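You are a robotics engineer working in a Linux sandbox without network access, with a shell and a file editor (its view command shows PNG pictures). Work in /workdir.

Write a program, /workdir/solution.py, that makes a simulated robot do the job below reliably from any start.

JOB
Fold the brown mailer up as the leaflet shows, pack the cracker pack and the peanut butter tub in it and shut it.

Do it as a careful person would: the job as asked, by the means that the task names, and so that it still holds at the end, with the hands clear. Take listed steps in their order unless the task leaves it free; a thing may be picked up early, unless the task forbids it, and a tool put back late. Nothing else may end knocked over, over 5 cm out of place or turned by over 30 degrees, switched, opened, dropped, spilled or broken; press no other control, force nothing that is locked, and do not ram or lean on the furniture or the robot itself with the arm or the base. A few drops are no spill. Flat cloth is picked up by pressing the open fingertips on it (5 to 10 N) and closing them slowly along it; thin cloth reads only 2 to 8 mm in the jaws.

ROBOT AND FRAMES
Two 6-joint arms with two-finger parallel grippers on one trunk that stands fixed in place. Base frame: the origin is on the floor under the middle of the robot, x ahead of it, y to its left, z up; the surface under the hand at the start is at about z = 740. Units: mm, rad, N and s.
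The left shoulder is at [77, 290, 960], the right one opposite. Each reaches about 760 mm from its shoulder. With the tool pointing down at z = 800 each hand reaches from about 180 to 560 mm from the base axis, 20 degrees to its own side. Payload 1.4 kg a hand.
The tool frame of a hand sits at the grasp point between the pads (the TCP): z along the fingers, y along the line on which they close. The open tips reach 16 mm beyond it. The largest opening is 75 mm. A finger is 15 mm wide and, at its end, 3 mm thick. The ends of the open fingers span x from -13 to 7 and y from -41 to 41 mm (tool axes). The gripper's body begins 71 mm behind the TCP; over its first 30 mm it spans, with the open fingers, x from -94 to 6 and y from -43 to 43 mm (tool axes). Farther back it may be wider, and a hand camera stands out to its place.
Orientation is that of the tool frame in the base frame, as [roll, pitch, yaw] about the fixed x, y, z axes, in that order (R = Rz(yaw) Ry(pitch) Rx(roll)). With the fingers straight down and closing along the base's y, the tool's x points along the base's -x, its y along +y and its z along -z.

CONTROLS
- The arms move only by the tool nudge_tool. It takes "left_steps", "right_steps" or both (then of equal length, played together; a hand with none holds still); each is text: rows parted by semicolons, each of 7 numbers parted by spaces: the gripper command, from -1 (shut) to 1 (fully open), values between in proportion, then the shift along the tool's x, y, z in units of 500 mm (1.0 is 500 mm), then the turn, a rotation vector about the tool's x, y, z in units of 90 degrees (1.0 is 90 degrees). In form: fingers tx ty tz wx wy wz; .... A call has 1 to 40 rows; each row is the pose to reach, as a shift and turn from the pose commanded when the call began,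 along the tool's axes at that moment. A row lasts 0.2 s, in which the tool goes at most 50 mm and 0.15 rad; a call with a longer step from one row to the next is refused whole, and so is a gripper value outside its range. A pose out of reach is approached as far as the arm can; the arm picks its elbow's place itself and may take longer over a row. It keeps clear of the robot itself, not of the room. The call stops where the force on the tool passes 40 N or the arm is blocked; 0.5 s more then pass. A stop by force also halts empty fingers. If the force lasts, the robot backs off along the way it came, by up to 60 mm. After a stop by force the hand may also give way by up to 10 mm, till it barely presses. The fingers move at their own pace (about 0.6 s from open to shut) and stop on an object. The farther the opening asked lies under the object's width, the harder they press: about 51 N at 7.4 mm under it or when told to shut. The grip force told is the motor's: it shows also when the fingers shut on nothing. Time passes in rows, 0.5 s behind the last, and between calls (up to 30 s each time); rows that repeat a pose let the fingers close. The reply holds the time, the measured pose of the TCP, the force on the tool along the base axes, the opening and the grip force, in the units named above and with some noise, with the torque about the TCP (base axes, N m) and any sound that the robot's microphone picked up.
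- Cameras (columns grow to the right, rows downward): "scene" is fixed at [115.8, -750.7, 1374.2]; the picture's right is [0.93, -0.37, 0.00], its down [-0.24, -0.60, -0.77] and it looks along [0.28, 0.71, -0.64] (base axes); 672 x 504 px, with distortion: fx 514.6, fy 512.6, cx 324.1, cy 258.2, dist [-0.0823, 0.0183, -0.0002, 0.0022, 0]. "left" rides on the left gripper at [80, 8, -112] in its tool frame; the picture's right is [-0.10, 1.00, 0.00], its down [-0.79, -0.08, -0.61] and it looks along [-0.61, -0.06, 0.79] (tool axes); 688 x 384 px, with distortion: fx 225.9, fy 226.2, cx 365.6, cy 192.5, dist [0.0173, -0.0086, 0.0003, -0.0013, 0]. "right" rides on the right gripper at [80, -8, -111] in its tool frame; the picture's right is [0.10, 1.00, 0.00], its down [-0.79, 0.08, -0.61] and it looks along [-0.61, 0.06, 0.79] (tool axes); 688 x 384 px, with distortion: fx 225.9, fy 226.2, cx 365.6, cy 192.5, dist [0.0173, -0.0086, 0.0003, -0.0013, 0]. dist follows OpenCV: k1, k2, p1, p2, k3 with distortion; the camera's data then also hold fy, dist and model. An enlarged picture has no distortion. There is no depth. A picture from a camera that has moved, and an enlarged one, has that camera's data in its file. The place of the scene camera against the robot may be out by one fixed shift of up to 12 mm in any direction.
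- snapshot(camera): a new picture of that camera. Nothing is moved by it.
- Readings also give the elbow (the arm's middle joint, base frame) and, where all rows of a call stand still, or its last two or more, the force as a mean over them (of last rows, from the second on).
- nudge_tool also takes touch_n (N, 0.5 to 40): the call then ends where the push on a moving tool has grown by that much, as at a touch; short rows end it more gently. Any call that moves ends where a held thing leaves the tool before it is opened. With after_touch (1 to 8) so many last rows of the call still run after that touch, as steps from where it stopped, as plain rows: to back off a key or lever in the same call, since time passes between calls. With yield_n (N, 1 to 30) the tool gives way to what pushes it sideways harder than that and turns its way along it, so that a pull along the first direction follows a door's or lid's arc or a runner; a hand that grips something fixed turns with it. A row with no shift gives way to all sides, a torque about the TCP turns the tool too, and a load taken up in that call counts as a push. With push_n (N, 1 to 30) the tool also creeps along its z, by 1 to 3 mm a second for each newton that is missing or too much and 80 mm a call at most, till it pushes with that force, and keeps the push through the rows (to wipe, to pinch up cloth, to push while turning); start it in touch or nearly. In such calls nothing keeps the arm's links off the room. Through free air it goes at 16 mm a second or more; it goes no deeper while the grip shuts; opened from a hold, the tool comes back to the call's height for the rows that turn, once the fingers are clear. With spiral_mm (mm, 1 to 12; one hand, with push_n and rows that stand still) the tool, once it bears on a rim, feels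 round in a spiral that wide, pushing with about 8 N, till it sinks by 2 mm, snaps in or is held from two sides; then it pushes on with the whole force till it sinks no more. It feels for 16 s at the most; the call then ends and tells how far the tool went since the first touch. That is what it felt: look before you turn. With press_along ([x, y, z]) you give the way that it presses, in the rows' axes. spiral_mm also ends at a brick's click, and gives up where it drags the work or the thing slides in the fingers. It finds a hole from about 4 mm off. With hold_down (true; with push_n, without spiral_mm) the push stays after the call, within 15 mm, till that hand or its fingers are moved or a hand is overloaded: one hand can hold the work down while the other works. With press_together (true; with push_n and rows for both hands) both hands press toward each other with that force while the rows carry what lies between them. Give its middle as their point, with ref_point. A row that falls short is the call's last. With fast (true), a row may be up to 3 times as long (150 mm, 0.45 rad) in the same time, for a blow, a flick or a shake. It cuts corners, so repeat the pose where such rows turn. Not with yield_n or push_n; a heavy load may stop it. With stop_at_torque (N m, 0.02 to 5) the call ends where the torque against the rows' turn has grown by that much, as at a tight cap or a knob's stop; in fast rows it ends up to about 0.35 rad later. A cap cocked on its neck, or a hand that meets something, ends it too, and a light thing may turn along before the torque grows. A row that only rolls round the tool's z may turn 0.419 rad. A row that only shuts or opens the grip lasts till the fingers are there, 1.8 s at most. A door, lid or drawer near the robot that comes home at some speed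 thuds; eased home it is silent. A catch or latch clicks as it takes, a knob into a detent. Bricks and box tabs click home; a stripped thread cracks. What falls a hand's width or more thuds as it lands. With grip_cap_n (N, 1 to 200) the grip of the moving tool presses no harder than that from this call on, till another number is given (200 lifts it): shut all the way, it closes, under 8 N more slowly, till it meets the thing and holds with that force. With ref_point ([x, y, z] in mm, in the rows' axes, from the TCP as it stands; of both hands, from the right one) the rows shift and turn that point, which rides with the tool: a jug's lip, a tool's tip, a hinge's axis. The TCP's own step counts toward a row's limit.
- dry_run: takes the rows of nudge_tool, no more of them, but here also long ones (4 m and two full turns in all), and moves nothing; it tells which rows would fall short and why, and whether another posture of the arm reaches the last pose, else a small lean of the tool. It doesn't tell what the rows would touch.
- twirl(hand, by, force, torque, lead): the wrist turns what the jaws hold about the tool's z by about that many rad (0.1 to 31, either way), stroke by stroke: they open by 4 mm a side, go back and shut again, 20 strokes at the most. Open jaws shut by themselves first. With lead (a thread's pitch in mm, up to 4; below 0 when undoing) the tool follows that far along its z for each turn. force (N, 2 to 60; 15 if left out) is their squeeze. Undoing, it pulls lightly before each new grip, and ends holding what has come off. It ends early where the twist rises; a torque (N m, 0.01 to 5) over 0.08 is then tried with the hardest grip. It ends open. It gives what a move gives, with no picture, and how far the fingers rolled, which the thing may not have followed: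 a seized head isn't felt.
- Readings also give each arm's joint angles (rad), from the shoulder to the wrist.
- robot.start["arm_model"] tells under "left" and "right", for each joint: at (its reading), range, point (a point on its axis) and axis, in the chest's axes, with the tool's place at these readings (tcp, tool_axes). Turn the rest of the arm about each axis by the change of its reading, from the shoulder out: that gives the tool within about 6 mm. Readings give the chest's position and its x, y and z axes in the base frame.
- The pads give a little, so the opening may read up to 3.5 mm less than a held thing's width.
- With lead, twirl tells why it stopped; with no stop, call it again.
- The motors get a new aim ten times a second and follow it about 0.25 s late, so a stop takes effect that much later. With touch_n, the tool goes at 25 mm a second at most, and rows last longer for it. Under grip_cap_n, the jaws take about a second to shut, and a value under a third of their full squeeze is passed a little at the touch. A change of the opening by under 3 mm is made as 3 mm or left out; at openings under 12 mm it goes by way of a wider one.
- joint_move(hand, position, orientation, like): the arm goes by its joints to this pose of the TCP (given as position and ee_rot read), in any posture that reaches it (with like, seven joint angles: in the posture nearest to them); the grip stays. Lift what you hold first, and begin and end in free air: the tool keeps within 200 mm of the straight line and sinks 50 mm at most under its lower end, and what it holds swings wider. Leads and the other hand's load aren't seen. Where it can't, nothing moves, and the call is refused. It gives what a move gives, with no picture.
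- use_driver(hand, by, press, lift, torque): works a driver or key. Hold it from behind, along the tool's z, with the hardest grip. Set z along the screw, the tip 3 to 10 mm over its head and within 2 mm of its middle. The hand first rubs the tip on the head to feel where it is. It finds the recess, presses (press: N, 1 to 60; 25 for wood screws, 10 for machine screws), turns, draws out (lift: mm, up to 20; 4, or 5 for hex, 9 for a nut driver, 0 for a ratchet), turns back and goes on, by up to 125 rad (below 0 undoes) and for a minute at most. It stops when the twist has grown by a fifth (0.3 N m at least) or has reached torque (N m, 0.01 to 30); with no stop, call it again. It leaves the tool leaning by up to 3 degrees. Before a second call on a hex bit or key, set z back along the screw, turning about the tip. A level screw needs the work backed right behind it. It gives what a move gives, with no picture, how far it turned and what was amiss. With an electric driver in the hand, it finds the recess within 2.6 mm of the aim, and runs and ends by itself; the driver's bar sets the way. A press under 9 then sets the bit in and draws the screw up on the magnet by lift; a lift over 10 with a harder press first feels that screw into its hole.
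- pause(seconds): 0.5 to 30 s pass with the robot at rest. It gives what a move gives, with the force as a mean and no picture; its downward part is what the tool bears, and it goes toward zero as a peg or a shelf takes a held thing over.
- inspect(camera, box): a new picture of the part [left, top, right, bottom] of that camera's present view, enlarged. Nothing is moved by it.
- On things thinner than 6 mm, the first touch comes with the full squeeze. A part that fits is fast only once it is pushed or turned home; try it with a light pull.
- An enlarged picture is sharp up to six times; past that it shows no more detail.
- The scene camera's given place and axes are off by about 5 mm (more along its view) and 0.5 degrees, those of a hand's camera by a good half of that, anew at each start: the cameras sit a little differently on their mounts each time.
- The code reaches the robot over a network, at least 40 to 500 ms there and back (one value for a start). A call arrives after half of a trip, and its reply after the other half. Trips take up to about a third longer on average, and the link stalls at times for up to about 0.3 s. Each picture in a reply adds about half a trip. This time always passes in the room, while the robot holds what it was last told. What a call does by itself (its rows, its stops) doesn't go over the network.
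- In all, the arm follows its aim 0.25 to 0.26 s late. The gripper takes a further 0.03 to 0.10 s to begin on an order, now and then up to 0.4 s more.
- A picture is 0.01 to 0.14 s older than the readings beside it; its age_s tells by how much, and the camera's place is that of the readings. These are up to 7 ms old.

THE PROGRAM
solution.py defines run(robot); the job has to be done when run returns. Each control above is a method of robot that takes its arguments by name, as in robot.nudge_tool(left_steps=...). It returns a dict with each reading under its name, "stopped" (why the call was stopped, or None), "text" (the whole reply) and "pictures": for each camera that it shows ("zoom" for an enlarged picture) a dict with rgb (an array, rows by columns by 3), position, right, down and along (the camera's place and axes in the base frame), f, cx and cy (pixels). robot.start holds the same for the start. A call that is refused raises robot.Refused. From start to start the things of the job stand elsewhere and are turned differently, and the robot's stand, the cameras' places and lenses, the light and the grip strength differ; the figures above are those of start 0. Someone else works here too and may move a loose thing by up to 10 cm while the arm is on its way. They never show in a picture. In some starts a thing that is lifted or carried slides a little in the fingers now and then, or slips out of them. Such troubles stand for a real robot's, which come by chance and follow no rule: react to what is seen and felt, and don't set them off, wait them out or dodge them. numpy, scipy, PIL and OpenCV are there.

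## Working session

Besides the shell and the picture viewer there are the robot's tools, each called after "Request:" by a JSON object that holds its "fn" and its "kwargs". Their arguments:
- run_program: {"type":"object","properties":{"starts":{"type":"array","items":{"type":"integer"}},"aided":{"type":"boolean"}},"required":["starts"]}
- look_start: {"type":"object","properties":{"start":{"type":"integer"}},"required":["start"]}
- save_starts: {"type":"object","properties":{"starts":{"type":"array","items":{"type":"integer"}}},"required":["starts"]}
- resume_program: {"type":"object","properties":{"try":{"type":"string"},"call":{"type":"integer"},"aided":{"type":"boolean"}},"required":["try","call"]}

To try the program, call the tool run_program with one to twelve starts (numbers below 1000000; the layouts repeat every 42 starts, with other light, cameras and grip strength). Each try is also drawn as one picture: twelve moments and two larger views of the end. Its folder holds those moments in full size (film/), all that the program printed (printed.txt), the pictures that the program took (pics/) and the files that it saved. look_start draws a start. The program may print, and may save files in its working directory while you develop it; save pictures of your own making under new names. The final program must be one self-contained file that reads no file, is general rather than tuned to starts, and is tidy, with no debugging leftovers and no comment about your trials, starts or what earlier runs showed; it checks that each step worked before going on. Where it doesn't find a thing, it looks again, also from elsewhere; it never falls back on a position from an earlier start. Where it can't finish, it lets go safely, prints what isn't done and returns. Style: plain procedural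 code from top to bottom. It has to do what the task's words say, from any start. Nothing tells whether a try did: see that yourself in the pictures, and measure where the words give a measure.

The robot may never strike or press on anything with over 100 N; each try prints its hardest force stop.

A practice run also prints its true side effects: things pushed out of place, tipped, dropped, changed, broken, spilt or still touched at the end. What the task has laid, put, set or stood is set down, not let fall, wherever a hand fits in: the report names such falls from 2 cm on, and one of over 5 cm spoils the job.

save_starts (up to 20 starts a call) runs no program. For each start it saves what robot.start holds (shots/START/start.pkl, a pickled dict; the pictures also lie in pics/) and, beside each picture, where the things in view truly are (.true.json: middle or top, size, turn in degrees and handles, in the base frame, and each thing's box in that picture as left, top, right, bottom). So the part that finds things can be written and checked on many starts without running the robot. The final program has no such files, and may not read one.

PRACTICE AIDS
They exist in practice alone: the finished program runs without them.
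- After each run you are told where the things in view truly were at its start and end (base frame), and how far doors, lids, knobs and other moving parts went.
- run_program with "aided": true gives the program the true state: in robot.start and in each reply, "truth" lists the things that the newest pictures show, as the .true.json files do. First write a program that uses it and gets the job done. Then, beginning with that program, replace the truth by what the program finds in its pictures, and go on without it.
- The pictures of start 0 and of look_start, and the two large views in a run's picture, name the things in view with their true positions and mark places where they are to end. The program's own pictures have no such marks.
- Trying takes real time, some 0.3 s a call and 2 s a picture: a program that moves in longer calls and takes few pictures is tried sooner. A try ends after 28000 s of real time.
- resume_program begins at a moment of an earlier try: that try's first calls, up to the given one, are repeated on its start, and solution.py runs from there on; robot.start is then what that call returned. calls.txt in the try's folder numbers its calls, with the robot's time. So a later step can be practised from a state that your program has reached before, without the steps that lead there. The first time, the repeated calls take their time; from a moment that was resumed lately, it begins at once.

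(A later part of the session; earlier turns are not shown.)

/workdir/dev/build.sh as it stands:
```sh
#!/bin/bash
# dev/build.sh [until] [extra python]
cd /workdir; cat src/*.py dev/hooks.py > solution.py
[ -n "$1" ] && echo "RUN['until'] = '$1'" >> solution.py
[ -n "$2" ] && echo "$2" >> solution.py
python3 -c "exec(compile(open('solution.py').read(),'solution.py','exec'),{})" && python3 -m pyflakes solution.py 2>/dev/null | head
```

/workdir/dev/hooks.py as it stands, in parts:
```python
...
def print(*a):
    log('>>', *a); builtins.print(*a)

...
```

View /workdir/runs/099_start22/film.png

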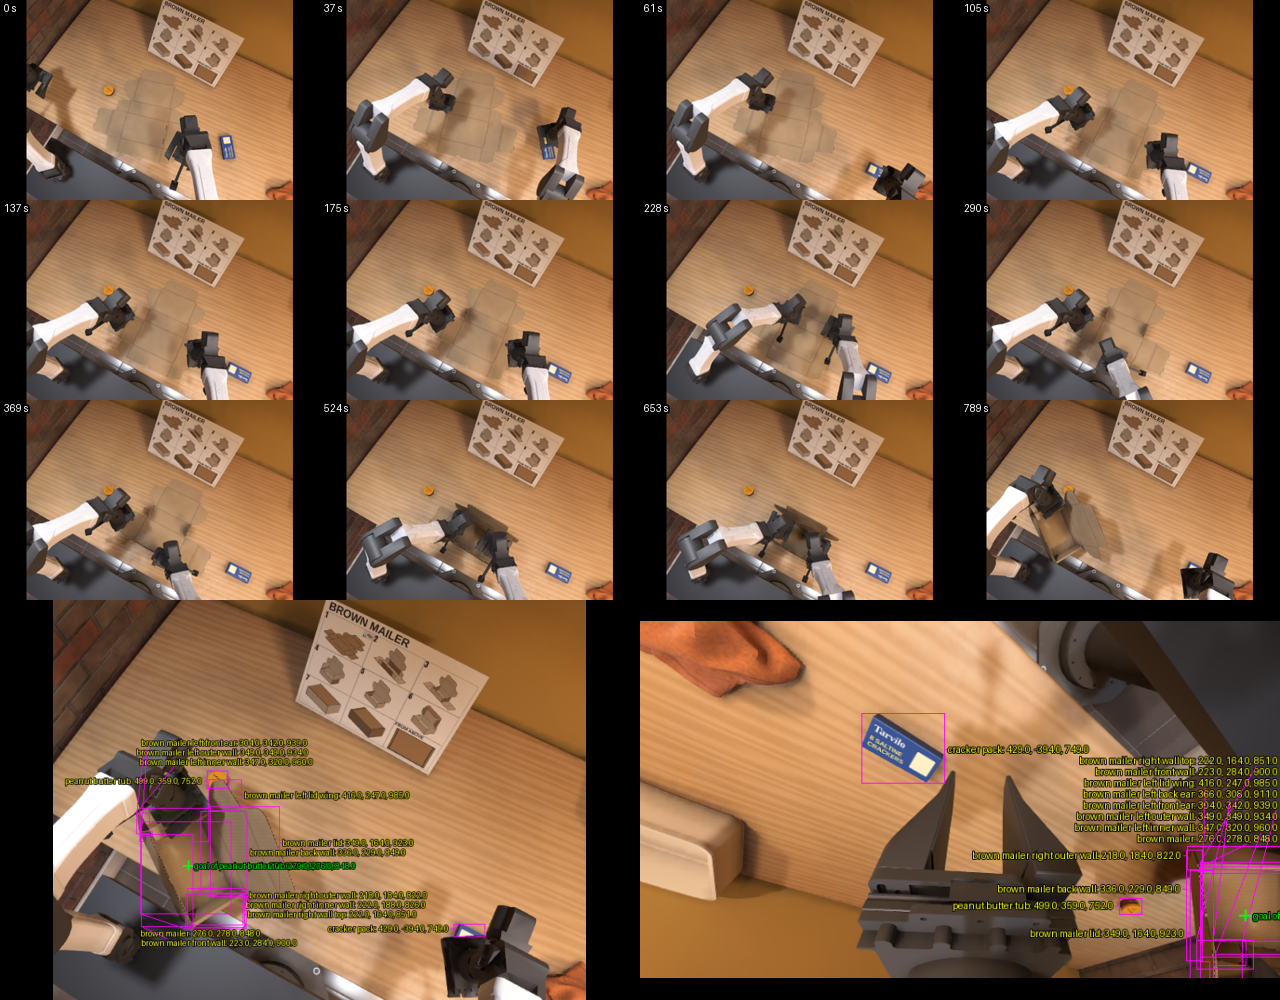

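```bash
cd /workdir; ls runs/099_start22 runs/099_start22/pics | tail -30; tail -70 runs/099_start22/calls.txt | cut -c1-110
```

```text
146_left.json
146_left.png
147_right.json
147_right.png
161_left.json
161_left.png
162_right.json
162_right.png
177_left.json
177_left.png
178_right.json
178_right.png
193_left.json
193_left.png
194_right.json
194_right.png
207_left.json
207_left.png
219_right.json
219_right.png
222_right.json
222_right.png
233_right.json
233_right.png
248_right.json
248_right.png
259_left.json
259_left.png
270_left.json
270_left.png
223 609.2 s nudge_tool
224 618.3 s nudge_tool
225 619.6 s nudge_tool
226 625.1 s nudge_tool
227 625.8 s snapshot
228 629.6 s nudge_tool
229 638.2 s nudge_tool
230 640.0 s nudge_tool
231 642.1 s nudge_tool
232 644.2 s nudge_tool
233 646.2 s nudge_tool
234 648.3 s nudge_tool
235 650.5 s nudge_tool
236 652.6 s nudge_tool
237 654.6 s nudge_tool
238 656.9 s nudge_tool
239 659.0 s nudge_tool
240 661.1 s nudge_tool
241 663.3 s nudge_tool
242 665.3 s nudge_tool
243 670.2 s nudge_tool
244 673.1 s nudge_tool
245 676.9 s nudge_tool
246 679.0 s nudge_tool
247 681.0 s nudge_tool
248 682.8 s nudge_tool
249 685.0 s nudge_tool
250 687.1 s nudge_tool
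251 689.3 s nudge_tool
252 691.3 s nudge_tool
253 693.4 s nudge_tool
254 695.5 s nudge_tool
255 697.6 s nudge_tool
256 699.6 s nudge_tool
257 701.7 s nudge_tool
258 703.8 s nudge_tool
259 705.9 s nudge_tool
260 708.0 s nudge_tool
261 713.0 s nudge_tool
262 716.0 s nudge_tool
263 719.7 s nudge_tool
264 721.8 s nudge_tool
265 723.7 s nudge_tool
266 725.6 s nudge_tool
267 727.8 s nudge_tool
268 730.0 s nudge_tool
269 732.0 s nudge_tool
270 734.1 s nudge_tool
271 736.2 s nudge_tool
272 738.3 s nudge_tool
273 740.5 s nudge_tool
274 742.6 s nudge_tool
275 744.7 s nudge_tool
276 746.8 s nudge_tool
277 748.8 s nudge_tool
278 750.9 s nudge_tool
279 755.9 s nudge_tool
280 759.0 s nudge_tool
281 762.6 s nudge_tool
282 764.8 s nudge_tool
283 767.0 s nudge_tool
284 769.0 s nudge_tool
285 771.0 s nudge_tool
286 773.5 s nudge_tool
287 776.9 s nudge_tool
288 779.3 s nudge_tool
289 781.2 s nudge_tool
290 783.1 s nudge_tool
291 785.6 s nudge_tool
292 788.3 s nudge_tool
```

```bash
cd /workdir; python3 -c "
from PIL import Image
fs=['runs/099_start22/pics/%s.png'%k for k in ('233_right','248_right','259_left','270_left')]
im=Image.new('RGB',(1376,768))
for i,f in enumerate(fs): im.paste(Image.open(f),((i%2)*688,(i//2)*384))
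im.save('/tmp/a.png')"; sed -n 195,228p runs/099_start22/calls.txt | tr '\n' ';'; ls runs/099_start22 runs/099_start22/film
```

```text
195 544.3 s nudge_tool;196 547.1 s nudge_tool;197 548.7 s nudge_tool;198 551.1 s nudge_tool;199 554.0 s nudge_tool;200 555.4 s nudge_tool;201 557.6 s nudge_tool;202 559.1 s nudge_tool;203 561.3 s nudge_tool;204 563.7 s nudge_tool;205 566.1 s nudge_tool;206 567.4 s joint_move;207 567.9 s snapshot;208 571.4 s nudge_tool;209 573.3 s nudge_tool;210 575.6 s nudge_tool;211 579.0 s nudge_tool;212 582.5 s nudge_tool;213 584.8 s nudge_tool;214 587.1 s nudge_tool;215 589.4 s nudge_tool;216 590.7 s joint_move;217 591.2 s snapshot;218 593.3 s nudge_tool;219 596.6 s nudge_tool;220 599.2 s nudge_tool;221 601.1 s nudge_tool;222 607.6 s nudge_tool;223 609.2 s nudge_tool;224 618.3 s nudge_tool;225 619.6 s nudge_tool;226 625.1 s nudge_tool;227 625.8 s snapshot;228 629.6 s nudge_tool;runs/099_start22:
calls.txt
film
film.png
pics
printed.txt
solution.py

runs/099_start22/film:
00_0s.png
01_37s.png
02_61s.png
03_105s.png
04_137s.png
05_175s.png
06_228s.png
07_290s.png
08_369s.png
09_524s.png
10_653s.png
11_789s.png
```

View /tmp/a.png

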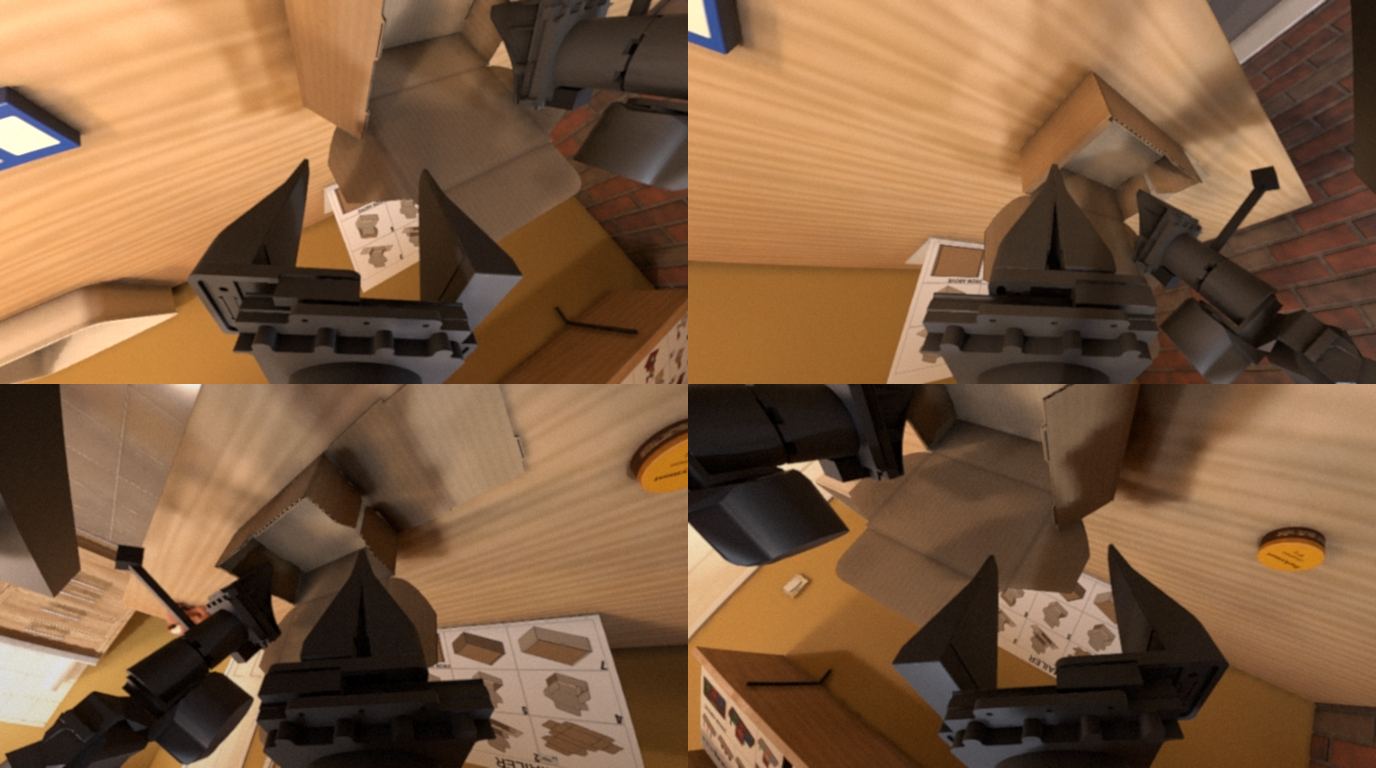

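```bash
cd /workdir; dev/build.sh "roll_side left"; cat dev/rolls.py; cat dev/tr.py
```

```text
import sys,re; sys.path.insert(0,'/workdir/dev')
from draw import *
for d in sorted(glob.glob('/workdir/runs/%s*'%sys.argv[1])):
    tr=read_trace(d.split('/')[-1]) if False else {}
    with open(d+'/trace.pkl','rb') as f:
        while True:
            try: r=pickle.load(f); tr[r[0]]=r
            except EOFError: break
    who={int(m[1]):m[2] for m in re.finditer(r'^#(\d+) \S+ (\S*)',open(d+'/texts.txt').read(),re.M)}
    cs=[c for c in who if who[c].startswith('raise_side') and not who.get(c-1,'').startswith('raise_side')]
    for c in cs:
        h='right' if c==cs[0] else 'left'; f=lambda k,*n:'/'.join('%.0f'%tr[k][1][x if x in('front','back') else h+' '+x]['now'] for x in n)
        box=lambda k:np.array([*tr[k][1]['brown mailer']['centre'][:2],tr[k][1]['brown mailer']['yaw']])
        b=[k for k in who if k>c and who[k].startswith('break_top')][1]; r=[k for k in who if k>c and who[k].startswith('roll_inner')][1]
        e=[k for k in who if k>c and 'leave_side' in who[k]][0]
        print(d.split('start')[1].ljust(2),h[0],'c%d'%c,'FB',f(c-1,'front','back'),'ears',f(c-1,'front ear','back ear'),'| brk FB',f(b,'front','back'),f(b,'front ear','back ear'),'top',f(b,'outer','top','inner'),np.round(box(b)-box(c-1)).astype(int),'| roll FB',f(r,'front','back'),f(r,'outer','top','inner'),np.round(box(r)-box(c-1)).astype(int),'| n',e-r,f(e-1,'top','inner'))
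        if len(sys.argv)>2:
            out=[]
            for k in (b-1,b,r):
                _,truth,fresh,tools,op,est=tr[k]; M=pose((*est[:2],740),turn('z',est[2])); 
                out.append(np.round(carry(inverse(M)@tools[h],TIP+(0,SIDE[h]*op[h]/2,0))*(1,SIDE[h],1),1).tolist())
            print('      outer finger',out)
"""python3 dev/tr.py RUN from to hands [folds..] : per call tip place (estimated frame), opening, box, folds"""
import sys,re; sys.path.insert(0,'/workdir/dev')
from draw import *
run=sys.argv[1]; tr=read_trace(run); txt=open(glob.glob('/workdir/runs/%s*/texts.txt'%run)[0]).read()
who={int(m[1]):m[2] for m in re.finditer(r'^#(\d+) \S+ (\S*)',txt,re.M)}
AB={n:((n[0].upper() if n!='flap' else 'T') if ' ' not in n else ''.join(w[0] for w in n.split())) for n in NAMES[1:]}
for c in range(int(sys.argv[2]),int(sys.argv[3])+1):
    if c not in tr: continue
    _,truth,fresh,tools,op,est=tr[c]; m=truth['brown mailer']; M=pose((*est[:2],740),turn('z',est[2]))
    s='%d %-14s box %.0f %.0f %.0f'%(c,who.get(c,'').split('<')[0][:14],*m['centre'][:2],m['yaw']+90)+(' tilt%s'%m['tilt'] if m.get('tilt') else '')
    for h in HANDS:
        if h[0] in sys.argv[4]: s+=' %s(%.1f %.1f %.1f) o%.1f'%(h[0],*(carry(inverse(M)@tools[h],TIP)*(1,SIDE[h],1)),op[h])
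    print(s,' '.join('%s=%.0f'%(AB[n],truth[n]['now']) for n in NAMES[1:] if AB[n] in sys.argv[5:] and n in truth))
```

Request:
{"fn": "run_program", "kwargs": {"starts": [22], "aided": true}}

```text
start 22: the program ran to its end; ended at 670 s after 243 calls; force stops 0; side effects: none; picture: runs/100_start22/film.png
truly, at the start (base frame, mm): brown mailer middle [406.0, 96.0, 741.0], turned -76.0 degrees; cracker pack middle [515.0, -301.0, 749.0], turned 33.0 degrees; brown mailer inside top [410.0, 97.0, 743.0], turned -76.0 degrees; peanut butter tub middle [499.0, 359.0, 752.0], turned -101.0 degrees; brown mailer right front ear middle [344.0, -60.0, 741.0], turned to -0.0 degrees (shut 90.0, open 0.0); brown mailer right wall top middle [452.0, -80.0, 741.0], turned to 0.0 degrees (shut 90.0, open 0.0); brown mailer right outer wall middle [442.0, -43.0, 741.0], turned to 0.0 degrees (shut 90.0, open 0.0); brown mailer right inner wall middle [461.0, -116.0, 741.0], turned to 0.0 degrees (shut 90.0, open 0.0); brown mailer front wall middle [309.0, 70.0, 741.0], turned to 0.0 degrees (shut 90.0, open 0.0); brown mailer right back ear middle [537.0, -10.0, 741.0], turned to 0.0 degrees (shut 90.0, open 0.0); brown mailer left inner wall middle [352.0, 307.0, 741.0], turned to 0.0 degrees (shut 90.0, open 0.0); brown mailer back wall middle [504.0, 121.0, 741.0], turned to -0.0 degrees (shut 90.0, open 0.0); brown mailer left wall top middle [361.0, 271.0, 741.0], turned to 0.0 degrees (shut 90.0, open 0.0); brown mailer left front ear middle [276.0, 201.0, 741.0], turned to -0.0 degrees (shut 90.0, open 0.0); brown mailer left outer wall middle [371.0, 234.0, 741.0], turned to 0.0 degrees (shut 90.0, open 0.0); brown mailer right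 lid wing middle [632.0, 27.0, 741.0], turned to 0.0 degrees (shut 90.0, open 0.0)
truly, at the end (base frame, mm): brown mailer middle [391.0, 17.0, 741.0], turned -93.0 degrees; cracker pack middle [429.0, -392.0, 749.0], turned 90.0 degrees; brown mailer inside top [395.0, 17.0, 743.0], turned -93.0 degrees; peanut butter tub middle [499.0, 359.0, 752.0], turned -101.0 degrees; brown mailer left lid wing middle [465.0, 137.0, 877.0], turned to 0.4 degrees (shut 90.0, open 0.0); brown mailer left wall top middle [395.0, 122.0, 811.0], turned to 81.6 degrees (shut 90.0, open 0.0); brown mailer right lid wing middle [454.0, -109.0, 877.0], turned to 0.3 degrees (shut 90.0, open 0.0); brown mailer left front ear middle [359.0, 124.0, 775.0], turned to 89.6 degrees (shut 90.0, open 0.0); brown mailer right wall top middle [386.0, -88.0, 811.0], turned to 82.9 degrees (shut 90.0, open 0.0); brown mailer left outer wall middle [396.0, 126.0, 776.0], turned to 89.7 degrees (shut 90.0, open 0.0); brown mailer left inner wall middle [395.0, 118.0, 777.0], turned to 97.7 degrees (shut 90.0, open 0.0); brown mailer right outer wall middle [386.0, -91.0, 776.0], turned to 89.6 degrees (shut 90.0, open 0.0); brown mailer left back ear middle [432.0, 120.0, 775.0], turned to 89.6 degrees (shut 90.0, open 0.0); brown mailer right inner wall middle [386.0, -84.0, 777.0], turned to 96.4 degrees (shut 90.0, open 0.0); brown mailer right back ear middle [423.0, -90.0, 775.0], turned to 89.6 degrees (shut 90.0, open 0.0); brown mailer tuck flap middle [461.0, 14.0, 971.0], turned to 0.0 degrees (shut 90.0, open 0.0)
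truly, parts that move: brown mailer right front ear turns from 90 (shut) to 0 (open) degrees: -0 at the start, -41.5 to 163.6 on the way, 89.6 at the end; brown mailer right wall top turns from 90 (shut) to 0 (open) degrees: 0 at the start, 0 to 98.6 on the way, 82.9 at the end; brown mailer right outer wall turns from 90 (shut) to 0 (open) degrees: 0 at the start, -0.1 to 90.4 on the way, 89.6 at the end; brown mailer right inner wall turns from 90 (shut) to 0 (open) degrees: 0 at the start, -0.1 to 99.3 on the way, 96.4 at the end; brown mailer front wall turns from 90 (shut) to 0 (open) degrees: 0 at the start, 0 to 148.6 on the way, 89.8 at the end; brown mailer right back ear turns from 90 (shut) to 0 (open) degrees: 0 at the start, 0 to 167.9 on the way, 89.6 at the end; brown mailer left inner wall turns from 90 (shut) to 0 (open) degrees: 0 at the start, -0.1 to 99.6 on the way, 97.7 at the end; brown mailer back wall turns from 90 (shut) to 0 (open) degrees: -0 at the start, -0.1 to 89 on the way, 89 at the end
The mailer is not folded, packed or shut: stopped after roll_side left.
```

```bash
cd /workdir; cat > dev/probe.py <<'EOF'
def run(robot):
    def tell(r):
        t = r.get('truth'); t = t['things'] if isinstance(t, dict) else t
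        print({k: r[k] for k in r if k.startswith(('left_', 'right_')) and not 'joint' in k and not 'elbow' in k})
        for x in t or []:
            if 'left' in x['name'] or x['name'] in ('brown mailer', 'brown mailer back wall', 'brown mailer front wall'): print(' ', x['name'][12:], x.get('now'), x['centre'], x.get('yaw') if x['name'] == 'brown mailer' else '', x.get('tilt', ''))
    tell(robot.start)
    r = robot.snapshot(camera='left')
    r = robot.snapshot(camera='right')
    r = robot.snapshot(camera='scene'); tell(r)
EOF
cp dev/probe.py solution.py; python3 dev/tr.py 100_start22 216 232 l F B lo lt li lfe lbe; grep -A8 -E '^#22[3-5] ' runs/100_start22/texts.txt | grep -E '^#|left_pos|left' | cut -c1-200
```

```text
216 resync         box 390 18 -2 l(-30.4 154.3 128.7) o0.0 F=90 B=89 lfe=89 lbe=93 lo=0 lt=0 li=-0
217 take_view      box 390 18 -2 l(-30.4 154.3 128.7) o0.0 F=90 B=89 lfe=89 lbe=93 lo=0 lt=0 li=-0
218 raise_side     box 390 18 -2 tilt5 l(-29.4 153.0 128.6) o0.0 F=90 B=89 lfe=89 lbe=93 lo=0 lt=0 li=-0
219 raise_side     box 389 17 -2 tilt5 l(1.1 247.0 50.3) o75.0 F=90 B=89 lfe=89 lbe=93 lo=0 lt=0 li=-0
220 raise_side     box 389 17 -2 tilt5 l(0.1 204.1 32.2) o75.0 F=90 B=89 lfe=89 lbe=93 lo=0 lt=0 li=-0
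221 raise_side     box 389 18 -2 l(-1.3 204.0 39.1) o75.0 F=90 B=89 lfe=89 lbe=93 lo=8 lt=4 li=4
222 raise_side     box 390 18 -2 l(4.7 67.7 113.4) o75.0 F=90 B=89 lfe=90 lbe=93 lo=90 lt=10 li=7
223 break_top_crea box 390 18 -2 l(7.1 67.7 107.6) o75.0 F=90 B=89 lfe=90 lbe=93 lo=90 lt=13 li=9
224 break_top_crea box 389 17 -2 l(-27.4 45.1 70.9) o74.7 F=90 B=89 lfe=91 lbe=92 lo=89 lt=99 li=29
225 break_top_crea box 389 17 -2 l(0.1 147.4 175.9) o75.0 F=90 B=89 lfe=91 lbe=92 lo=89 lt=55 li=12
226 take_view      box 389 17 -2 l(0.1 147.4 175.9) o75.0 F=90 B=89 lfe=91 lbe=92 lo=89 lt=55 li=12
227 roll_inner_wal box 389 17 -2 l(2.0 207.0 102.8) o40.0 F=90 B=89 lfe=91 lbe=92 lo=50 lt=55 li=12
228 roll_inner_wal box 394 18 -3 tilt1 l(0.8 101.7 20.2) o18.6 F=90 B=89 lfe=90 lbe=90 lo=90 lt=80 li=100
229 roll_inner_wal box 391 17 -2 l(0.8 101.6 20.2) o18.6 F=90 B=89 lfe=90 lbe=90 lo=90 lt=80 li=99
230 seat_tabs      box 391 17 -2 l(0.9 101.6 20.3) o18.6 F=90 B=89 lfe=90 lbe=90 lo=90 lt=80 li=99
231 set_grip       box 391 17 -2 l(0.9 102.3 20.2) o13.6 F=90 B=89 lfe=90 lbe=90 lo=90 lt=80 li=99
232 set_grip       box 391 17 -2 l(0.3 103.5 20.0) o8.7 F=90 B=89 lfe=90 lbe=90 lo=90 lt=81 li=99
#223 nudge_tool break_top_crease<stand_side_up
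left_position: [390.7, 86.7, 862.1]
left_ee_rot: [-2.717, 0.525, -3.013]
left_wrist_force: [-1.0, 4.2, 3.7]
left_wrist_torque: [0.11, 0.07, 0.0]
left_opening: 75.0
left_grip_force: 0.7
left_joint angles: [0.487, 0.192, 0.0, 2.234, 0.056, 1.499, 0.525]
#224 nudge_tool break_top_crease<stand_side_up
left_position: [356.7, 65.4, 825.6]
left_ee_rot: [-2.726, 0.386, -3.054]
left_wrist_force: [3.0, -1.4, 4.7]
left_wrist_torque: [0.03, -0.01, -0.06]
left_opening: 74.7
left_grip_force: 0.0
left_joint angles: [0.553, 0.286, 0.0, 2.248, 0.059, 1.454, 0.592]
#225 nudge_tool break_top_crease<stand_side_up
left_position: [386.7, 170.1, 930.1]
left_ee_rot: [-2.571, 0.461, -2.932]
left_wrist_force: [-0.2, -0.2, -1.6]
left_wrist_torque: [0.05, -0.04, 0.01]
left_opening: 75.0
left_grip_force: 0.1
left_joint angles: [0.162, -0.038, 0.0, 2.21, 0.344, 1.196, 0.358]
```

Request:
{"fn": "resume_program", "kwargs": {"try": "099_start22", "call": 225, "aided": true}}

```text
start 22: the program ran to its end; ended at 623 s after 3 calls; force stops 0; side effects: taster right side is still touched; taster right inner is still touched; taster left inner is still touched; picture: runs/101_start22/film.png
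truly, at the start (base frame, mm): brown mailer middle [406.0, 96.0, 741.0], turned -76.0 degrees; cracker pack middle [515.0, -301.0, 749.0], turned 33.0 degrees; brown mailer inside top [410.0, 97.0, 743.0], turned -76.0 degrees; peanut butter tub middle [499.0, 359.0, 752.0], turned -101.0 degrees; brown mailer right front ear middle [344.0, -60.0, 741.0], turned to -0.0 degrees (shut 90.0, open 0.0); brown mailer right wall top middle [452.0, -80.0, 741.0], turned to 0.0 degrees (shut 90.0, open 0.0); brown mailer right outer wall middle [442.0, -43.0, 741.0], turned to 0.0 degrees (shut 90.0, open 0.0); brown mailer right inner wall middle [461.0, -116.0, 741.0], turned to 0.0 degrees (shut 90.0, open 0.0); brown mailer front wall middle [309.0, 70.0, 741.0], turned to 0.0 degrees (shut 90.0, open 0.0); brown mailer right back ear middle [537.0, -10.0, 741.0], turned to 0.0 degrees (shut 90.0, open 0.0); brown mailer left inner wall middle [352.0, 307.0, 741.0], turned to 0.0 degrees (shut 90.0, open 0.0); brown mailer back wall middle [504.0, 121.0, 741.0], turned to -0.0 degrees (shut 90.0, open 0.0); brown mailer left wall top middle [361.0, 271.0, 741.0], turned to 0.0 degrees (shut 90.0, open 0.0); brown mailer left front ear middle [276.0, 201.0, 741.0], turned to -0.0 degrees (shut 90.0, open 0.0); brown mailer left outer wall middle [371.0, 234.0, 741.0], turned to 0.0 degrees (shut 90.0, open 0.0); brown mailer right lid wing middle [632.0, 27.0, 741.0], turned to 0.0 degrees (shut 90.0, open 0.0)
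truly, at the end (base frame, mm): brown mailer middle [388.0, 15.0, 741.0], turned -91.0 degrees; cracker pack middle [429.0, -394.0, 749.0], turned 89.0 degrees; brown mailer inside top [392.0, 14.0, 743.0], turned -91.0 degrees; peanut butter tub middle [499.0, 359.0, 752.0], turned -101.0 degrees; brown mailer right inner wall middle [387.0, -87.0, 777.0], turned to 98.1 degrees (shut 90.0, open 0.0); brown mailer right outer wall middle [387.0, -94.0, 776.0], turned to 90.1 degrees (shut 90.0, open 0.0); brown mailer right front ear middle [350.0, -90.0, 775.0], turned to 89.7 degrees (shut 90.0, open 0.0); brown mailer right wall top middle [387.0, -90.0, 811.0], turned to 82.3 degrees (shut 90.0, open 0.0); brown mailer left inner wall middle [390.0, 90.0, 789.0], turned to 29.3 degrees (shut 90.0, open 0.0); brown mailer left wall top middle [390.0, 121.0, 810.0], turned to 98.6 degrees (shut 90.0, open 0.0); brown mailer left front ear middle [354.0, 119.0, 775.0], turned to 91.8 degrees (shut 90.0, open 0.0); brown mailer front wall middle [322.0, 16.0, 776.0], turned to 90.0 degrees (shut 90.0, open 0.0); brown mailer left outer wall middle [390.0, 124.0, 776.0], turned to 88.7 degrees (shut 90.0, open 0.0); brown mailer back wall middle [456.0, 13.0, 776.0], turned to 88.9 degrees (shut 90.0, open 0.0); brown mailer right lid wing middle [455.0, -110.0, 877.0], turned to 0.3 degrees (shut 90.0, open 0.0); brown mailer lid middle [458.0, 13.0, 875.0], turned to -0.0 degrees (shut 90.0, open 0.0)
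truly, parts that move: brown mailer right front ear turns from 90 (shut) to 0 (open) degrees: -0 at the start, -41 to 163.8 on the way, 89.7 at the end; brown mailer right wall top turns from 90 (shut) to 0 (open) degrees: 0 at the start, 0 to 98.3 on the way, 82.3 at the end; brown mailer right outer wall turns from 90 (shut) to 0 (open) degrees: 0 at the start, 0 to 90.4 on the way, 90.1 at the end; brown mailer right inner wall turns from 90 (shut) to 0 (open) degrees: 0 at the start, -0.1 to 99.2 on the way, 98.1 at the end; brown mailer front wall turns from 90 (shut) to 0 (open) degrees: 0 at the start, 0 to 148.1 on the way, 90 at the end; brown mailer right back ear turns from 90 (shut) to 0 (open) degrees: 0 at the start, 0 to 167 on the way, 89.7 at the end; brown mailer left inner wall turns from 90 (shut) to 0 (open) degrees: 0 at the start, -0.1 to 29.3 on the way, 29.3 at the end; brown mailer back wall turns from 90 (shut) to 0 (open) degrees: -0 at the start, -0.1 to 89.1 on the way, 88.9 at the end
{'left_position': [354.8, 61.9, 825.4], 'left_ee_rot': [-2.724, 0.382, -3.046], 'left_wrist_force': [0.9, -1.7, 5.5], 'left_wrist_torque': [0.0, -0.01, -0.09], 'left_opening': 74.7, 'left_grip_force': 0.1, 'right_position': [372.3, -79.2, 784.7], 'right_ee_rot': [3.142, 0.544, 3.129], 'right_wrist_force': [0.0, 0.4, 12.6], 'right_wrist_torque': [0.08, -0.09, 0.06], 'right_opening': 8.7, 'right_grip_force': 54.4}
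   None [388.0, 15.0, 741.0] -91.0 0
   left inner wall 29.0 [390.0, 90.0, 789.0]  
   left wall top 98.6 [390.0, 121.0, 810.0]  
   left front ear 92.2 [354.0, 119.0, 775.0]  
   front wall 90.0 [322.0, 16.0, 776.0]  
   left outer wall 88.7 [390.0, 124.0, 776.0]  
   left back ear 91.7 [427.0, 118.0, 775.0]  
   back wall 88.9 [456.0, 13.0, 776.0]  
{}
   None [388.0, 15.0, 741.0] -91.0 0
   left inner wall 29.2 [390.0, 90.0, 789.0]  
   left wall top 98.6 [390.0, 121.0, 810.0]  
   left front ear 91.9 [354.0, 119.0, 775.0]  
   front wall 90.0 [322.0, 16.0, 776.0]  
   left outer wall 88.7 [390.0, 124.0, 776.0]  
   back wall 88.9 [456.0, 13.0, 776.0]
```

Request:
{"fn": "resume_program", "kwargs": {"try": "099_start22", "call": 229, "aided": true}}

```text
start 22: the program ran to its end; ended at 641 s after 3 calls; force stops 0; side effects: taster right side is still touched; taster right inner is still touched; taster left side is still touched; taster left roll is still touched; taster left inner is still touched; picture: runs/102_start22/film.png
truly, at the start (base frame, mm): brown mailer middle [406.0, 96.0, 741.0], turned -76.0 degrees; cracker pack middle [515.0, -301.0, 749.0], turned 33.0 degrees; brown mailer inside top [410.0, 97.0, 743.0], turned -76.0 degrees; peanut butter tub middle [499.0, 359.0, 752.0], turned -101.0 degrees; brown mailer right front ear middle [344.0, -60.0, 741.0], turned to -0.0 degrees (shut 90.0, open 0.0); brown mailer right wall top middle [452.0, -80.0, 741.0], turned to 0.0 degrees (shut 90.0, open 0.0); brown mailer right outer wall middle [442.0, -43.0, 741.0], turned to 0.0 degrees (shut 90.0, open 0.0); brown mailer right inner wall middle [461.0, -116.0, 741.0], turned to 0.0 degrees (shut 90.0, open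 0.0); brown mailer front wall middle [309.0, 70.0, 741.0], turned to 0.0 degrees (shut 90.0, open 0.0); brown mailer right back ear middle [537.0, -10.0, 741.0], turned to 0.0 degrees (shut 90.0, open 0.0); brown mailer left inner wall middle [352.0, 307.0, 741.0], turned to 0.0 degrees (shut 90.0, open 0.0); brown mailer back wall middle [504.0, 121.0, 741.0], turned to -0.0 degrees (shut 90.0, open 0.0); brown mailer left wall top middle [361.0, 271.0, 741.0], turned to 0.0 degrees (shut 90.0, open 0.0); brown mailer left front ear middle [276.0, 201.0, 741.0], turned to -0.0 degrees (shut 90.0, open 0.0); brown mailer left outer wall middle [371.0, 234.0, 741.0], turned to 0.0 degrees (shut 90.0, open 0.0); brown mailer right lid wing middle [632.0, 27.0, 741.0], turned to 0.0 degrees (shut 90.0, open 0.0)
truly, at the end (base frame, mm): brown mailer middle [390.0, 14.0, 741.0], turned -92.0 degrees; cracker pack middle [429.0, -394.0, 749.0], turned 89.0 degrees; brown mailer inside top [394.0, 14.0, 743.0], turned -92.0 degrees; peanut butter tub middle [499.0, 359.0, 752.0], turned -101.0 degrees; brown mailer right inner wall middle [387.0, -88.0, 777.0], turned to 98.1 degrees (shut 90.0, open 0.0); brown mailer right outer wall middle [387.0, -95.0, 776.0], turned to 90.0 degrees (shut 90.0, open 0.0); brown mailer left inner wall middle [393.0, 102.0, 808.0], turned to 112.2 degrees (shut 90.0, open 0.0); brown mailer right front ear middle [351.0, -90.0, 775.0], turned to 89.7 degrees (shut 90.0, open 0.0); brown mailer right wall top middle [387.0, -91.0, 811.0], turned to 82.3 degrees (shut 90.0, open 0.0); brown mailer left outer wall middle [394.0, 128.0, 776.0], turned to 79.8 degrees (shut 90.0, open 0.0); brown mailer left front ear middle [358.0,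 118.0, 775.0], turned to 93.1 degrees (shut 90.0, open 0.0); brown mailer left wall top middle [395.0, 135.0, 813.0], turned to 1.6 degrees (shut 90.0, open 0.0); brown mailer left back ear middle [434.0, 100.0, 774.0], turned to 124.2 degrees (shut 90.0, open 0.0); brown mailer front wall middle [324.0, 16.0, 776.0], turned to 90.2 degrees (shut 90.0, open 0.0); brown mailer left lid wing middle [458.0, 134.0, 876.0], turned to 0.4 degrees (shut 90.0, open 0.0); brown mailer back wall middle [456.0, 11.0, 776.0], turned to 91.1 degrees (shut 90.0, open 0.0)
truly, parts that move: brown mailer right front ear turns from 90 (shut) to 0 (open) degrees: -0 at the start, -0 to 89.7 on the way, 89.7 at the end; brown mailer right wall top turns from 90 (shut) to 0 (open) degrees: 0 at the start, 0 to 82.3 on the way, 82.3 at the end; brown mailer right outer wall turns from 90 (shut) to 0 (open) degrees: 0 at the start, 0 to 90.1 on the way, 90 at the end; brown mailer right inner wall turns from 90 (shut) to 0 (open) degrees: 0 at the start, 0 to 98.1 on the way, 98.1 at the end; brown mailer front wall turns from 90 (shut) to 0 (open) degrees: 0 at the start, 0 to 90.2 on the way, 90.2 at the end; brown mailer right back ear turns from 90 (shut) to 0 (open) degrees: 0 at the start, 0 to 0 on the way, 0 at the end; brown mailer left inner wall turns from 90 (shut) to 0 (open) degrees: 0 at the start, 0 to 112.2 on the way, 112.2 at the end; brown mailer back wall turns from 90 (shut) to 0 (open) degrees: -0 at the start, -0 to 91.1 on the way, 91.1 at the end
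{'left_position': [382.9, 101.1, 793.7], 'left_ee_rot': [-3.087, 0.522, 3.121], 'left_wrist_force': [-6.9, -0.2, 13.9], 'left_wrist_torque': [-0.24, 0.18, 0.19], 'left_opening': 63.5, 'left_grip_force': 52.9, 'right_position': [372.5, -79.6, 784.5], 'right_ee_rot': [3.138, 0.544, 3.117], 'right_wrist_force': [0.0, 0.3, 13.8], 'right_wrist_torque': [0.11, 0.11, -0.12], 'right_opening': 8.7, 'right_grip_force': 54.4}
   None [390.0, 14.0, 741.0] -92.0 0
   left inner wall 112.2 [393.0, 102.0, 808.0]  
   left outer wall 79.7 [394.0, 128.0, 776.0]  
   left front ear 93.1 [357.0, 118.0, 775.0]  
   left wall top 1.6 [394.0, 135.0, 813.0]  
   front wall 90.2 [324.0, 16.0, 776.0]  
   left lid wing 0.4 [458.0, 135.0, 876.0]  
   back wall 91.1 [456.0, 12.0, 776.0]  
{}
   None [390.0, 14.0, 741.0] -92.0 0
   left inner wall 112.2 [393.0, 102.0, 808.0]  
   left outer wall 79.7 [394.0, 128.0, 776.0]  
   left front ear 93.1 [358.0, 118.0, 775.0]  
   left wall top 1.6 [395.0, 135.0, 813.0]  
   left back ear 124.3 [434.0, 100.0, 774.0]  
   front wall 90.2 [324.0, 16.0, 776.0]  
   left lid wing 0.4 [458.0, 134.0, 876.0]  
   back wall 91.1 [456.0, 11.0, 776.0]
```

```bash
cd /workdir; ls runs/102_start22/pics; python3 -c "
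from PIL import Image
import glob
fs=sorted(glob.glob('runs/102_start22/pics/*.png'))[-3:]
print(fs)
im=Image.new('RGB',(1376,890))
for i,f in enumerate(fs): im.paste(Image.open(f),((i%2)*688,(i//2)*384))
im.save('/tmp/a.png')"
```

```text
275_left.json
275_left.png
276_right.json
276_right.png
277_scene.json
277_scene.png
['runs/102_start22/pics/275_left.png', 'runs/102_start22/pics/276_right.png', 'runs/102_start22/pics/277_scene.png']
```

View /tmp/a.png

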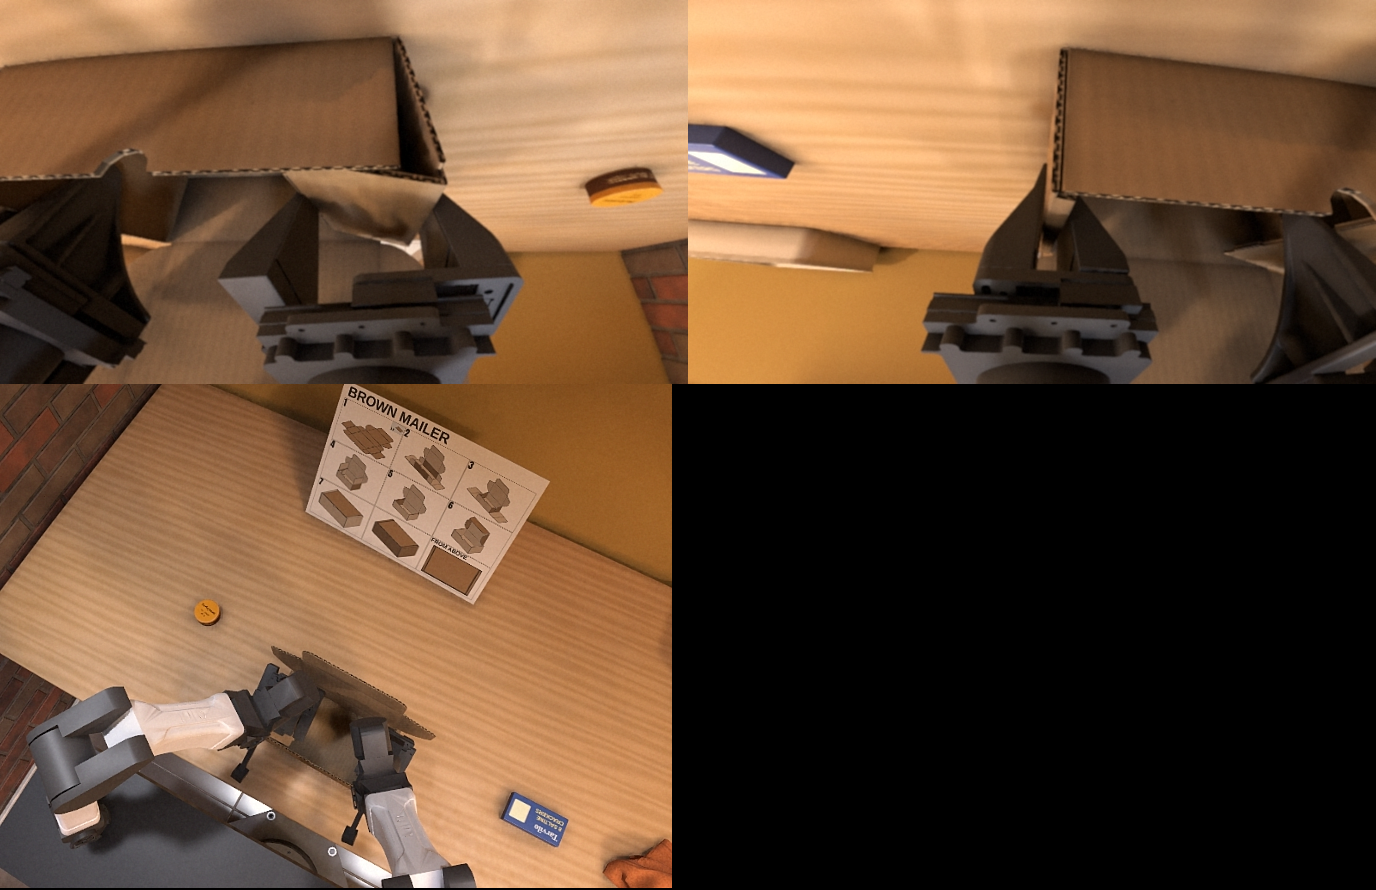

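Request:
{"fn": "resume_program", "kwargs": {"try": "099_start22", "call": 228, "aided": true}}

```text
start 22: the program ran to its end; ended at 632 s after 3 calls; force stops 0; side effects: taster right side is still touched; taster right inner is still touched; picture: runs/103_start22/film.png
truly, at the start (base frame, mm): brown mailer middle [406.0, 96.0, 741.0], turned -76.0 degrees; cracker pack middle [515.0, -301.0, 749.0], turned 33.0 degrees; brown mailer inside top [410.0, 97.0, 743.0], turned -76.0 degrees; peanut butter tub middle [499.0, 359.0, 752.0], turned -101.0 degrees; brown mailer right front ear middle [344.0, -60.0, 741.0], turned to -0.0 degrees (shut 90.0, open 0.0); brown mailer right wall top middle [452.0, -80.0, 741.0], turned to 0.0 degrees (shut 90.0, open 0.0); brown mailer right outer wall middle [442.0, -43.0, 741.0], turned to 0.0 degrees (shut 90.0, open 0.0); brown mailer right inner wall middle [461.0, -116.0, 741.0], turned to 0.0 degrees (shut 90.0, open 0.0); brown mailer front wall middle [309.0, 70.0, 741.0], turned to 0.0 degrees (shut 90.0, open 0.0); brown mailer right back ear middle [537.0, -10.0, 741.0], turned to 0.0 degrees (shut 90.0, open 0.0); brown mailer left inner wall middle [352.0, 307.0, 741.0], turned to 0.0 degrees (shut 90.0, open 0.0); brown mailer back wall middle [504.0, 121.0, 741.0], turned to -0.0 degrees (shut 90.0, open 0.0); brown mailer left wall top middle [361.0, 271.0, 741.0], turned to 0.0 degrees (shut 90.0, open 0.0); brown mailer left front ear middle [276.0, 201.0, 741.0], turned to -0.0 degrees (shut 90.0, open 0.0); brown mailer left outer wall middle [371.0, 234.0, 741.0], turned to 0.0 degrees (shut 90.0, open 0.0); brown mailer right lid wing middle [632.0, 27.0, 741.0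], turned to 0.0 degrees (shut 90.0, open 0.0)
truly, at the end (base frame, mm): brown mailer middle [389.0, 15.0, 741.0], turned -91.0 degrees; cracker pack middle [429.0, -394.0, 749.0], turned 89.0 degrees; brown mailer inside top [393.0, 14.0, 743.0], turned -91.0 degrees; peanut butter tub middle [499.0, 359.0, 752.0], turned -101.0 degrees; brown mailer right inner wall middle [387.0, -87.0, 777.0], turned to 98.1 degrees (shut 90.0, open 0.0); brown mailer right outer wall middle [387.0, -94.0, 776.0], turned to 90.1 degrees (shut 90.0, open 0.0); brown mailer right front ear middle [350.0, -90.0, 775.0], turned to 89.7 degrees (shut 90.0, open 0.0); brown mailer right wall top middle [387.0, -90.0, 811.0], turned to 82.3 degrees (shut 90.0, open 0.0); brown mailer left inner wall middle [391.0, 148.0, 831.0], turned to 12.4 degrees (shut 90.0, open 0.0); brown mailer left wall top middle [391.0, 165.0, 798.0], turned to 56.2 degrees (shut 90.0, open 0.0); brown mailer front wall middle [322.0, 16.0, 776.0], turned to 90.0 degrees (shut 90.0, open 0.0); brown mailer left lid wing middle [460.0, 136.0, 877.0], turned to 0.4 degrees (shut 90.0, open 0.0); brown mailer left outer wall middle [391.0, 145.0, 768.0], turned to 50.7 degrees (shut 90.0, open 0.0); brown mailer right lid wing middle [455.0, -110.0, 877.0], turned to 0.3 degrees (shut 90.0, open 0.0); brown mailer back wall middle [456.0, 13.0, 776.0], turned to 88.9 degrees (shut 90.0, open 0.0); brown mailer left front ear middle [354.0, 121.0, 775.0], turned to 89.2 degrees (shut 90.0, open 0.0)
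truly, parts that move: brown mailer right front ear turns from 90 (shut) to 0 (open) degrees: -0 at the start, -0 to 89.7 on the way, 89.7 at the end; brown mailer right wall top turns from 90 (shut) to 0 (open) degrees: 0 at the start, 0 to 82.3 on the way, 82.3 at the end; brown mailer right outer wall turns from 90 (shut) to 0 (open) degrees: 0 at the start, 0 to 90.1 on the way, 90.1 at the end; brown mailer right inner wall turns from 90 (shut) to 0 (open) degrees: 0 at the start, 0 to 98.1 on the way, 98.1 at the end; brown mailer front wall turns from 90 (shut) to 0 (open) degrees: 0 at the start, 0 to 90 on the way, 90 at the end; brown mailer right back ear turns from 90 (shut) to 0 (open) degrees: 0 at the start, 0 to 0 on the way, 0 at the end; brown mailer left inner wall turns from 90 (shut) to 0 (open) degrees: 0 at the start, 0 to 29 on the way, 12.4 at the end; brown mailer back wall turns from 90 (shut) to 0 (open) degrees: -0 at the start, -0 to 88.9 on the way, 88.9 at the end
{'left_position': [386.6, 230.8, 854.4], 'left_ee_rot': [-2.477, 0.454, -2.882], 'left_wrist_force': [-1.5, 0.7, 3.0], 'left_wrist_torque': [-0.05, 0.06, -0.05], 'left_opening': 40.3, 'left_grip_force': 0.1, 'right_position': [372.3, -79.2, 784.7], 'right_ee_rot': [3.14, 0.544, 3.128], 'right_wrist_force': [0.1, 0.9, 12.0], 'right_wrist_torque': [0.02, -0.09, 0.05], 'right_opening': 8.7, 'right_grip_force': 54.4}
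   None [389.0, 15.0, 741.0] -91.0 0
   left inner wall 12.4 [391.0, 148.0, 831.0]  
   left wall top 56.2 [391.0, 165.0, 798.0]  
   front wall 90.0 [322.0, 16.0, 776.0]  
   left lid wing 0.4 [460.0, 136.0, 877.0]  
   left outer wall 50.7 [391.0, 145.0, 768.0]  
   back wall 88.9 [456.0, 13.0, 776.0]  
   left front ear 89.2 [354.0, 121.0, 775.0]  
{}
   None [389.0, 15.0, 741.0] -91.0 0
   left inner wall 12.4 [391.0, 148.0, 831.0]  
   left wall top 56.2 [391.0, 165.0, 798.0]  
   front wall 90.0 [322.0, 16.0, 776.0]  
   left lid wing 0.4 [460.0, 136.0, 877.0]  
   left outer wall 50.7 [391.0, 145.0, 768.0]  
   back wall 88.9 [456.0, 13.0, 776.0]  
   left front ear 89.2 [354.0, 121.0, 775.0]
```

```bash
cd /workdir; grep -A3 -E '^#22[78] ' runs/100_start22/texts.txt | grep -E '^#|left' | cut -c1-200; grep -h -A1 'break_top_crease' runs/098*/log.txt runs/100*/log.txt | grep look | cut -c1-170
```

```text
#227 nudge_tool roll_inner_wall<roll_side
left_position: [389.7, 233.6, 854.6]
left_ee_rot: [-2.477, 0.455, -2.901]
#228 nudge_tool roll_inner_wall<roll_side
left_position: [383.6, 117.6, 774.6]
left_ee_rot: [3.128, 0.513, 3.072]
    look c197 r ok [0.71] 1s err [ -7.6 -11.9  -0.8] lbe=91(95) ro=52(88)!! rt=53(55)
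    look c231 l ok [0.74] 1s err [-6.3 -8.8 -1.6] lo=52(51) lt=60(54)!! li=3(10)!!
    look c218 r ok [0.71] 1s err [-6.  -3.   0.8] lbe=90(94) ro=52(89)!! rt=58(55) ri=1(7)!!
    look c252 l ok [0.74] 1s err [-6.5  0.1  0.2] lo=51(89)!! lt=60(54)!! li=3(11)!!
    look c186 r ok [0.72] 1s err [-14.9  -0.5  -0.2] ro=52(90)!! rt=52(54)
    look c220 l ok [0.78] 1s err [-13.4   2.1  -0.3] lbe=94(90) lo=51(50) lt=57(54) li=3(8)
    look c183 r ok [0.73] 1s err [-8.8 -0.2 -0.3] lbe=91(95) ro=52(90)!! rt=56(56) ri=4(8)
    look c217 l ok [0.79] 1s err [-8.1  2.   0.4] lo=51(50) lt=58(54) li=4(10)!!
    look c193 r ok [0.66] 1s err [-8.  -6.3 -0.6] lbe=89(93) ro=51(89)!! rt=65(56)!! ri=2(12)!!
    look c226 l ok [0.7] 1s err [-7.8 -2.4 -0.5] lo=51(89)!! lt=62(55)!! li=2(12)!!
```

```bash
cd /workdir; cat dev/mkmark.py; grep '^==' runs/100_start22/log.txt | cut -c1-60; ls dev
```

```text
"""python3 dev/mkmark.py RUN_start viewcall : makes a mark at a snapshot call (state before that look is absorbed)"""
import sys,pickle,glob,re
d='/workdir/runs/'+sys.argv[1]; c=int(sys.argv[2])
m=max(f for f in glob.glob(d+'/mark_*.pkl') if int(f[-7:-4])<c)
keep,dev,results=pickle.load(open(m,'rb'))
v=pickle.load(open(d+'/view_%03d.pkl'%c,'rb'))
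dev['time']=float([l.split()[1] for l in open(d+'/calls.txt') if l.split()[0]==str(c)][0]); dev['calls']=c; dev['truth']=v[2]
pickle.dump((v[0],dev,results),open(d+'/mark_%03d.pkl'%c,'wb')); print(m,dev['time'],dev['step'])
== find_blank  t=12 c6 box [406  96  14]  
== survey  t=22 c9 box [406  96  14]  
== clear_away cracker pack t=57 c24 box [406  96  14]  
== clear_away peanut butter tub t=61 c26 box [406  96  14]  
== square_blank  t=99 c45 box [389  15   3]  
== fold_back_ear left t=176 c71 box [389  13   3]  lbe=93
== fold_back_ear right t=251 c94 box [388  16   2]  lbe=93 r
== make_room_in_front  t=251 c94 box [388  16   2]  lbe=93 r
== fold_front_wall  t=359 c129 box [390  14   4]  F=93 lfe=-
== fold_front_ear left t=398 c143 box [396  10   0]  F=89 lf
== fold_front_ear right t=437 c157 box [399  14   3]  F=90 l
== hold_back_wall  t=496 c183 box [393  12   1]  F=90 B=87 l
== roll_side right t=564 c204 box [390  18  -2]  F=90 B=89 l
== change_holder  t=590 c217 box [390  18  -2]  F=90 B=89 lf
== roll_side left t=656 c237 box [391  17  -3]  F=90 B=89 lf
build.sh
cal1.py
cal2.py
cal3.py
cal_013_start1.pkl
cal_013_start13.pkl
cal_013_start3.pkl
coll.py
draw.py
e1.py
ed.py
ev.sh
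head.py
hooks.py
lg.sh
lib0.py
lid_066_solution.py
lid_068.py
mkmark.py
mont.py
mos.py
old
probe.py
rect.py
relook.py
rolls.py
t_find.py
t_goods.py
tips.py
tools.py
tr.py
x1.py
x_body.py
x_shape.py
```

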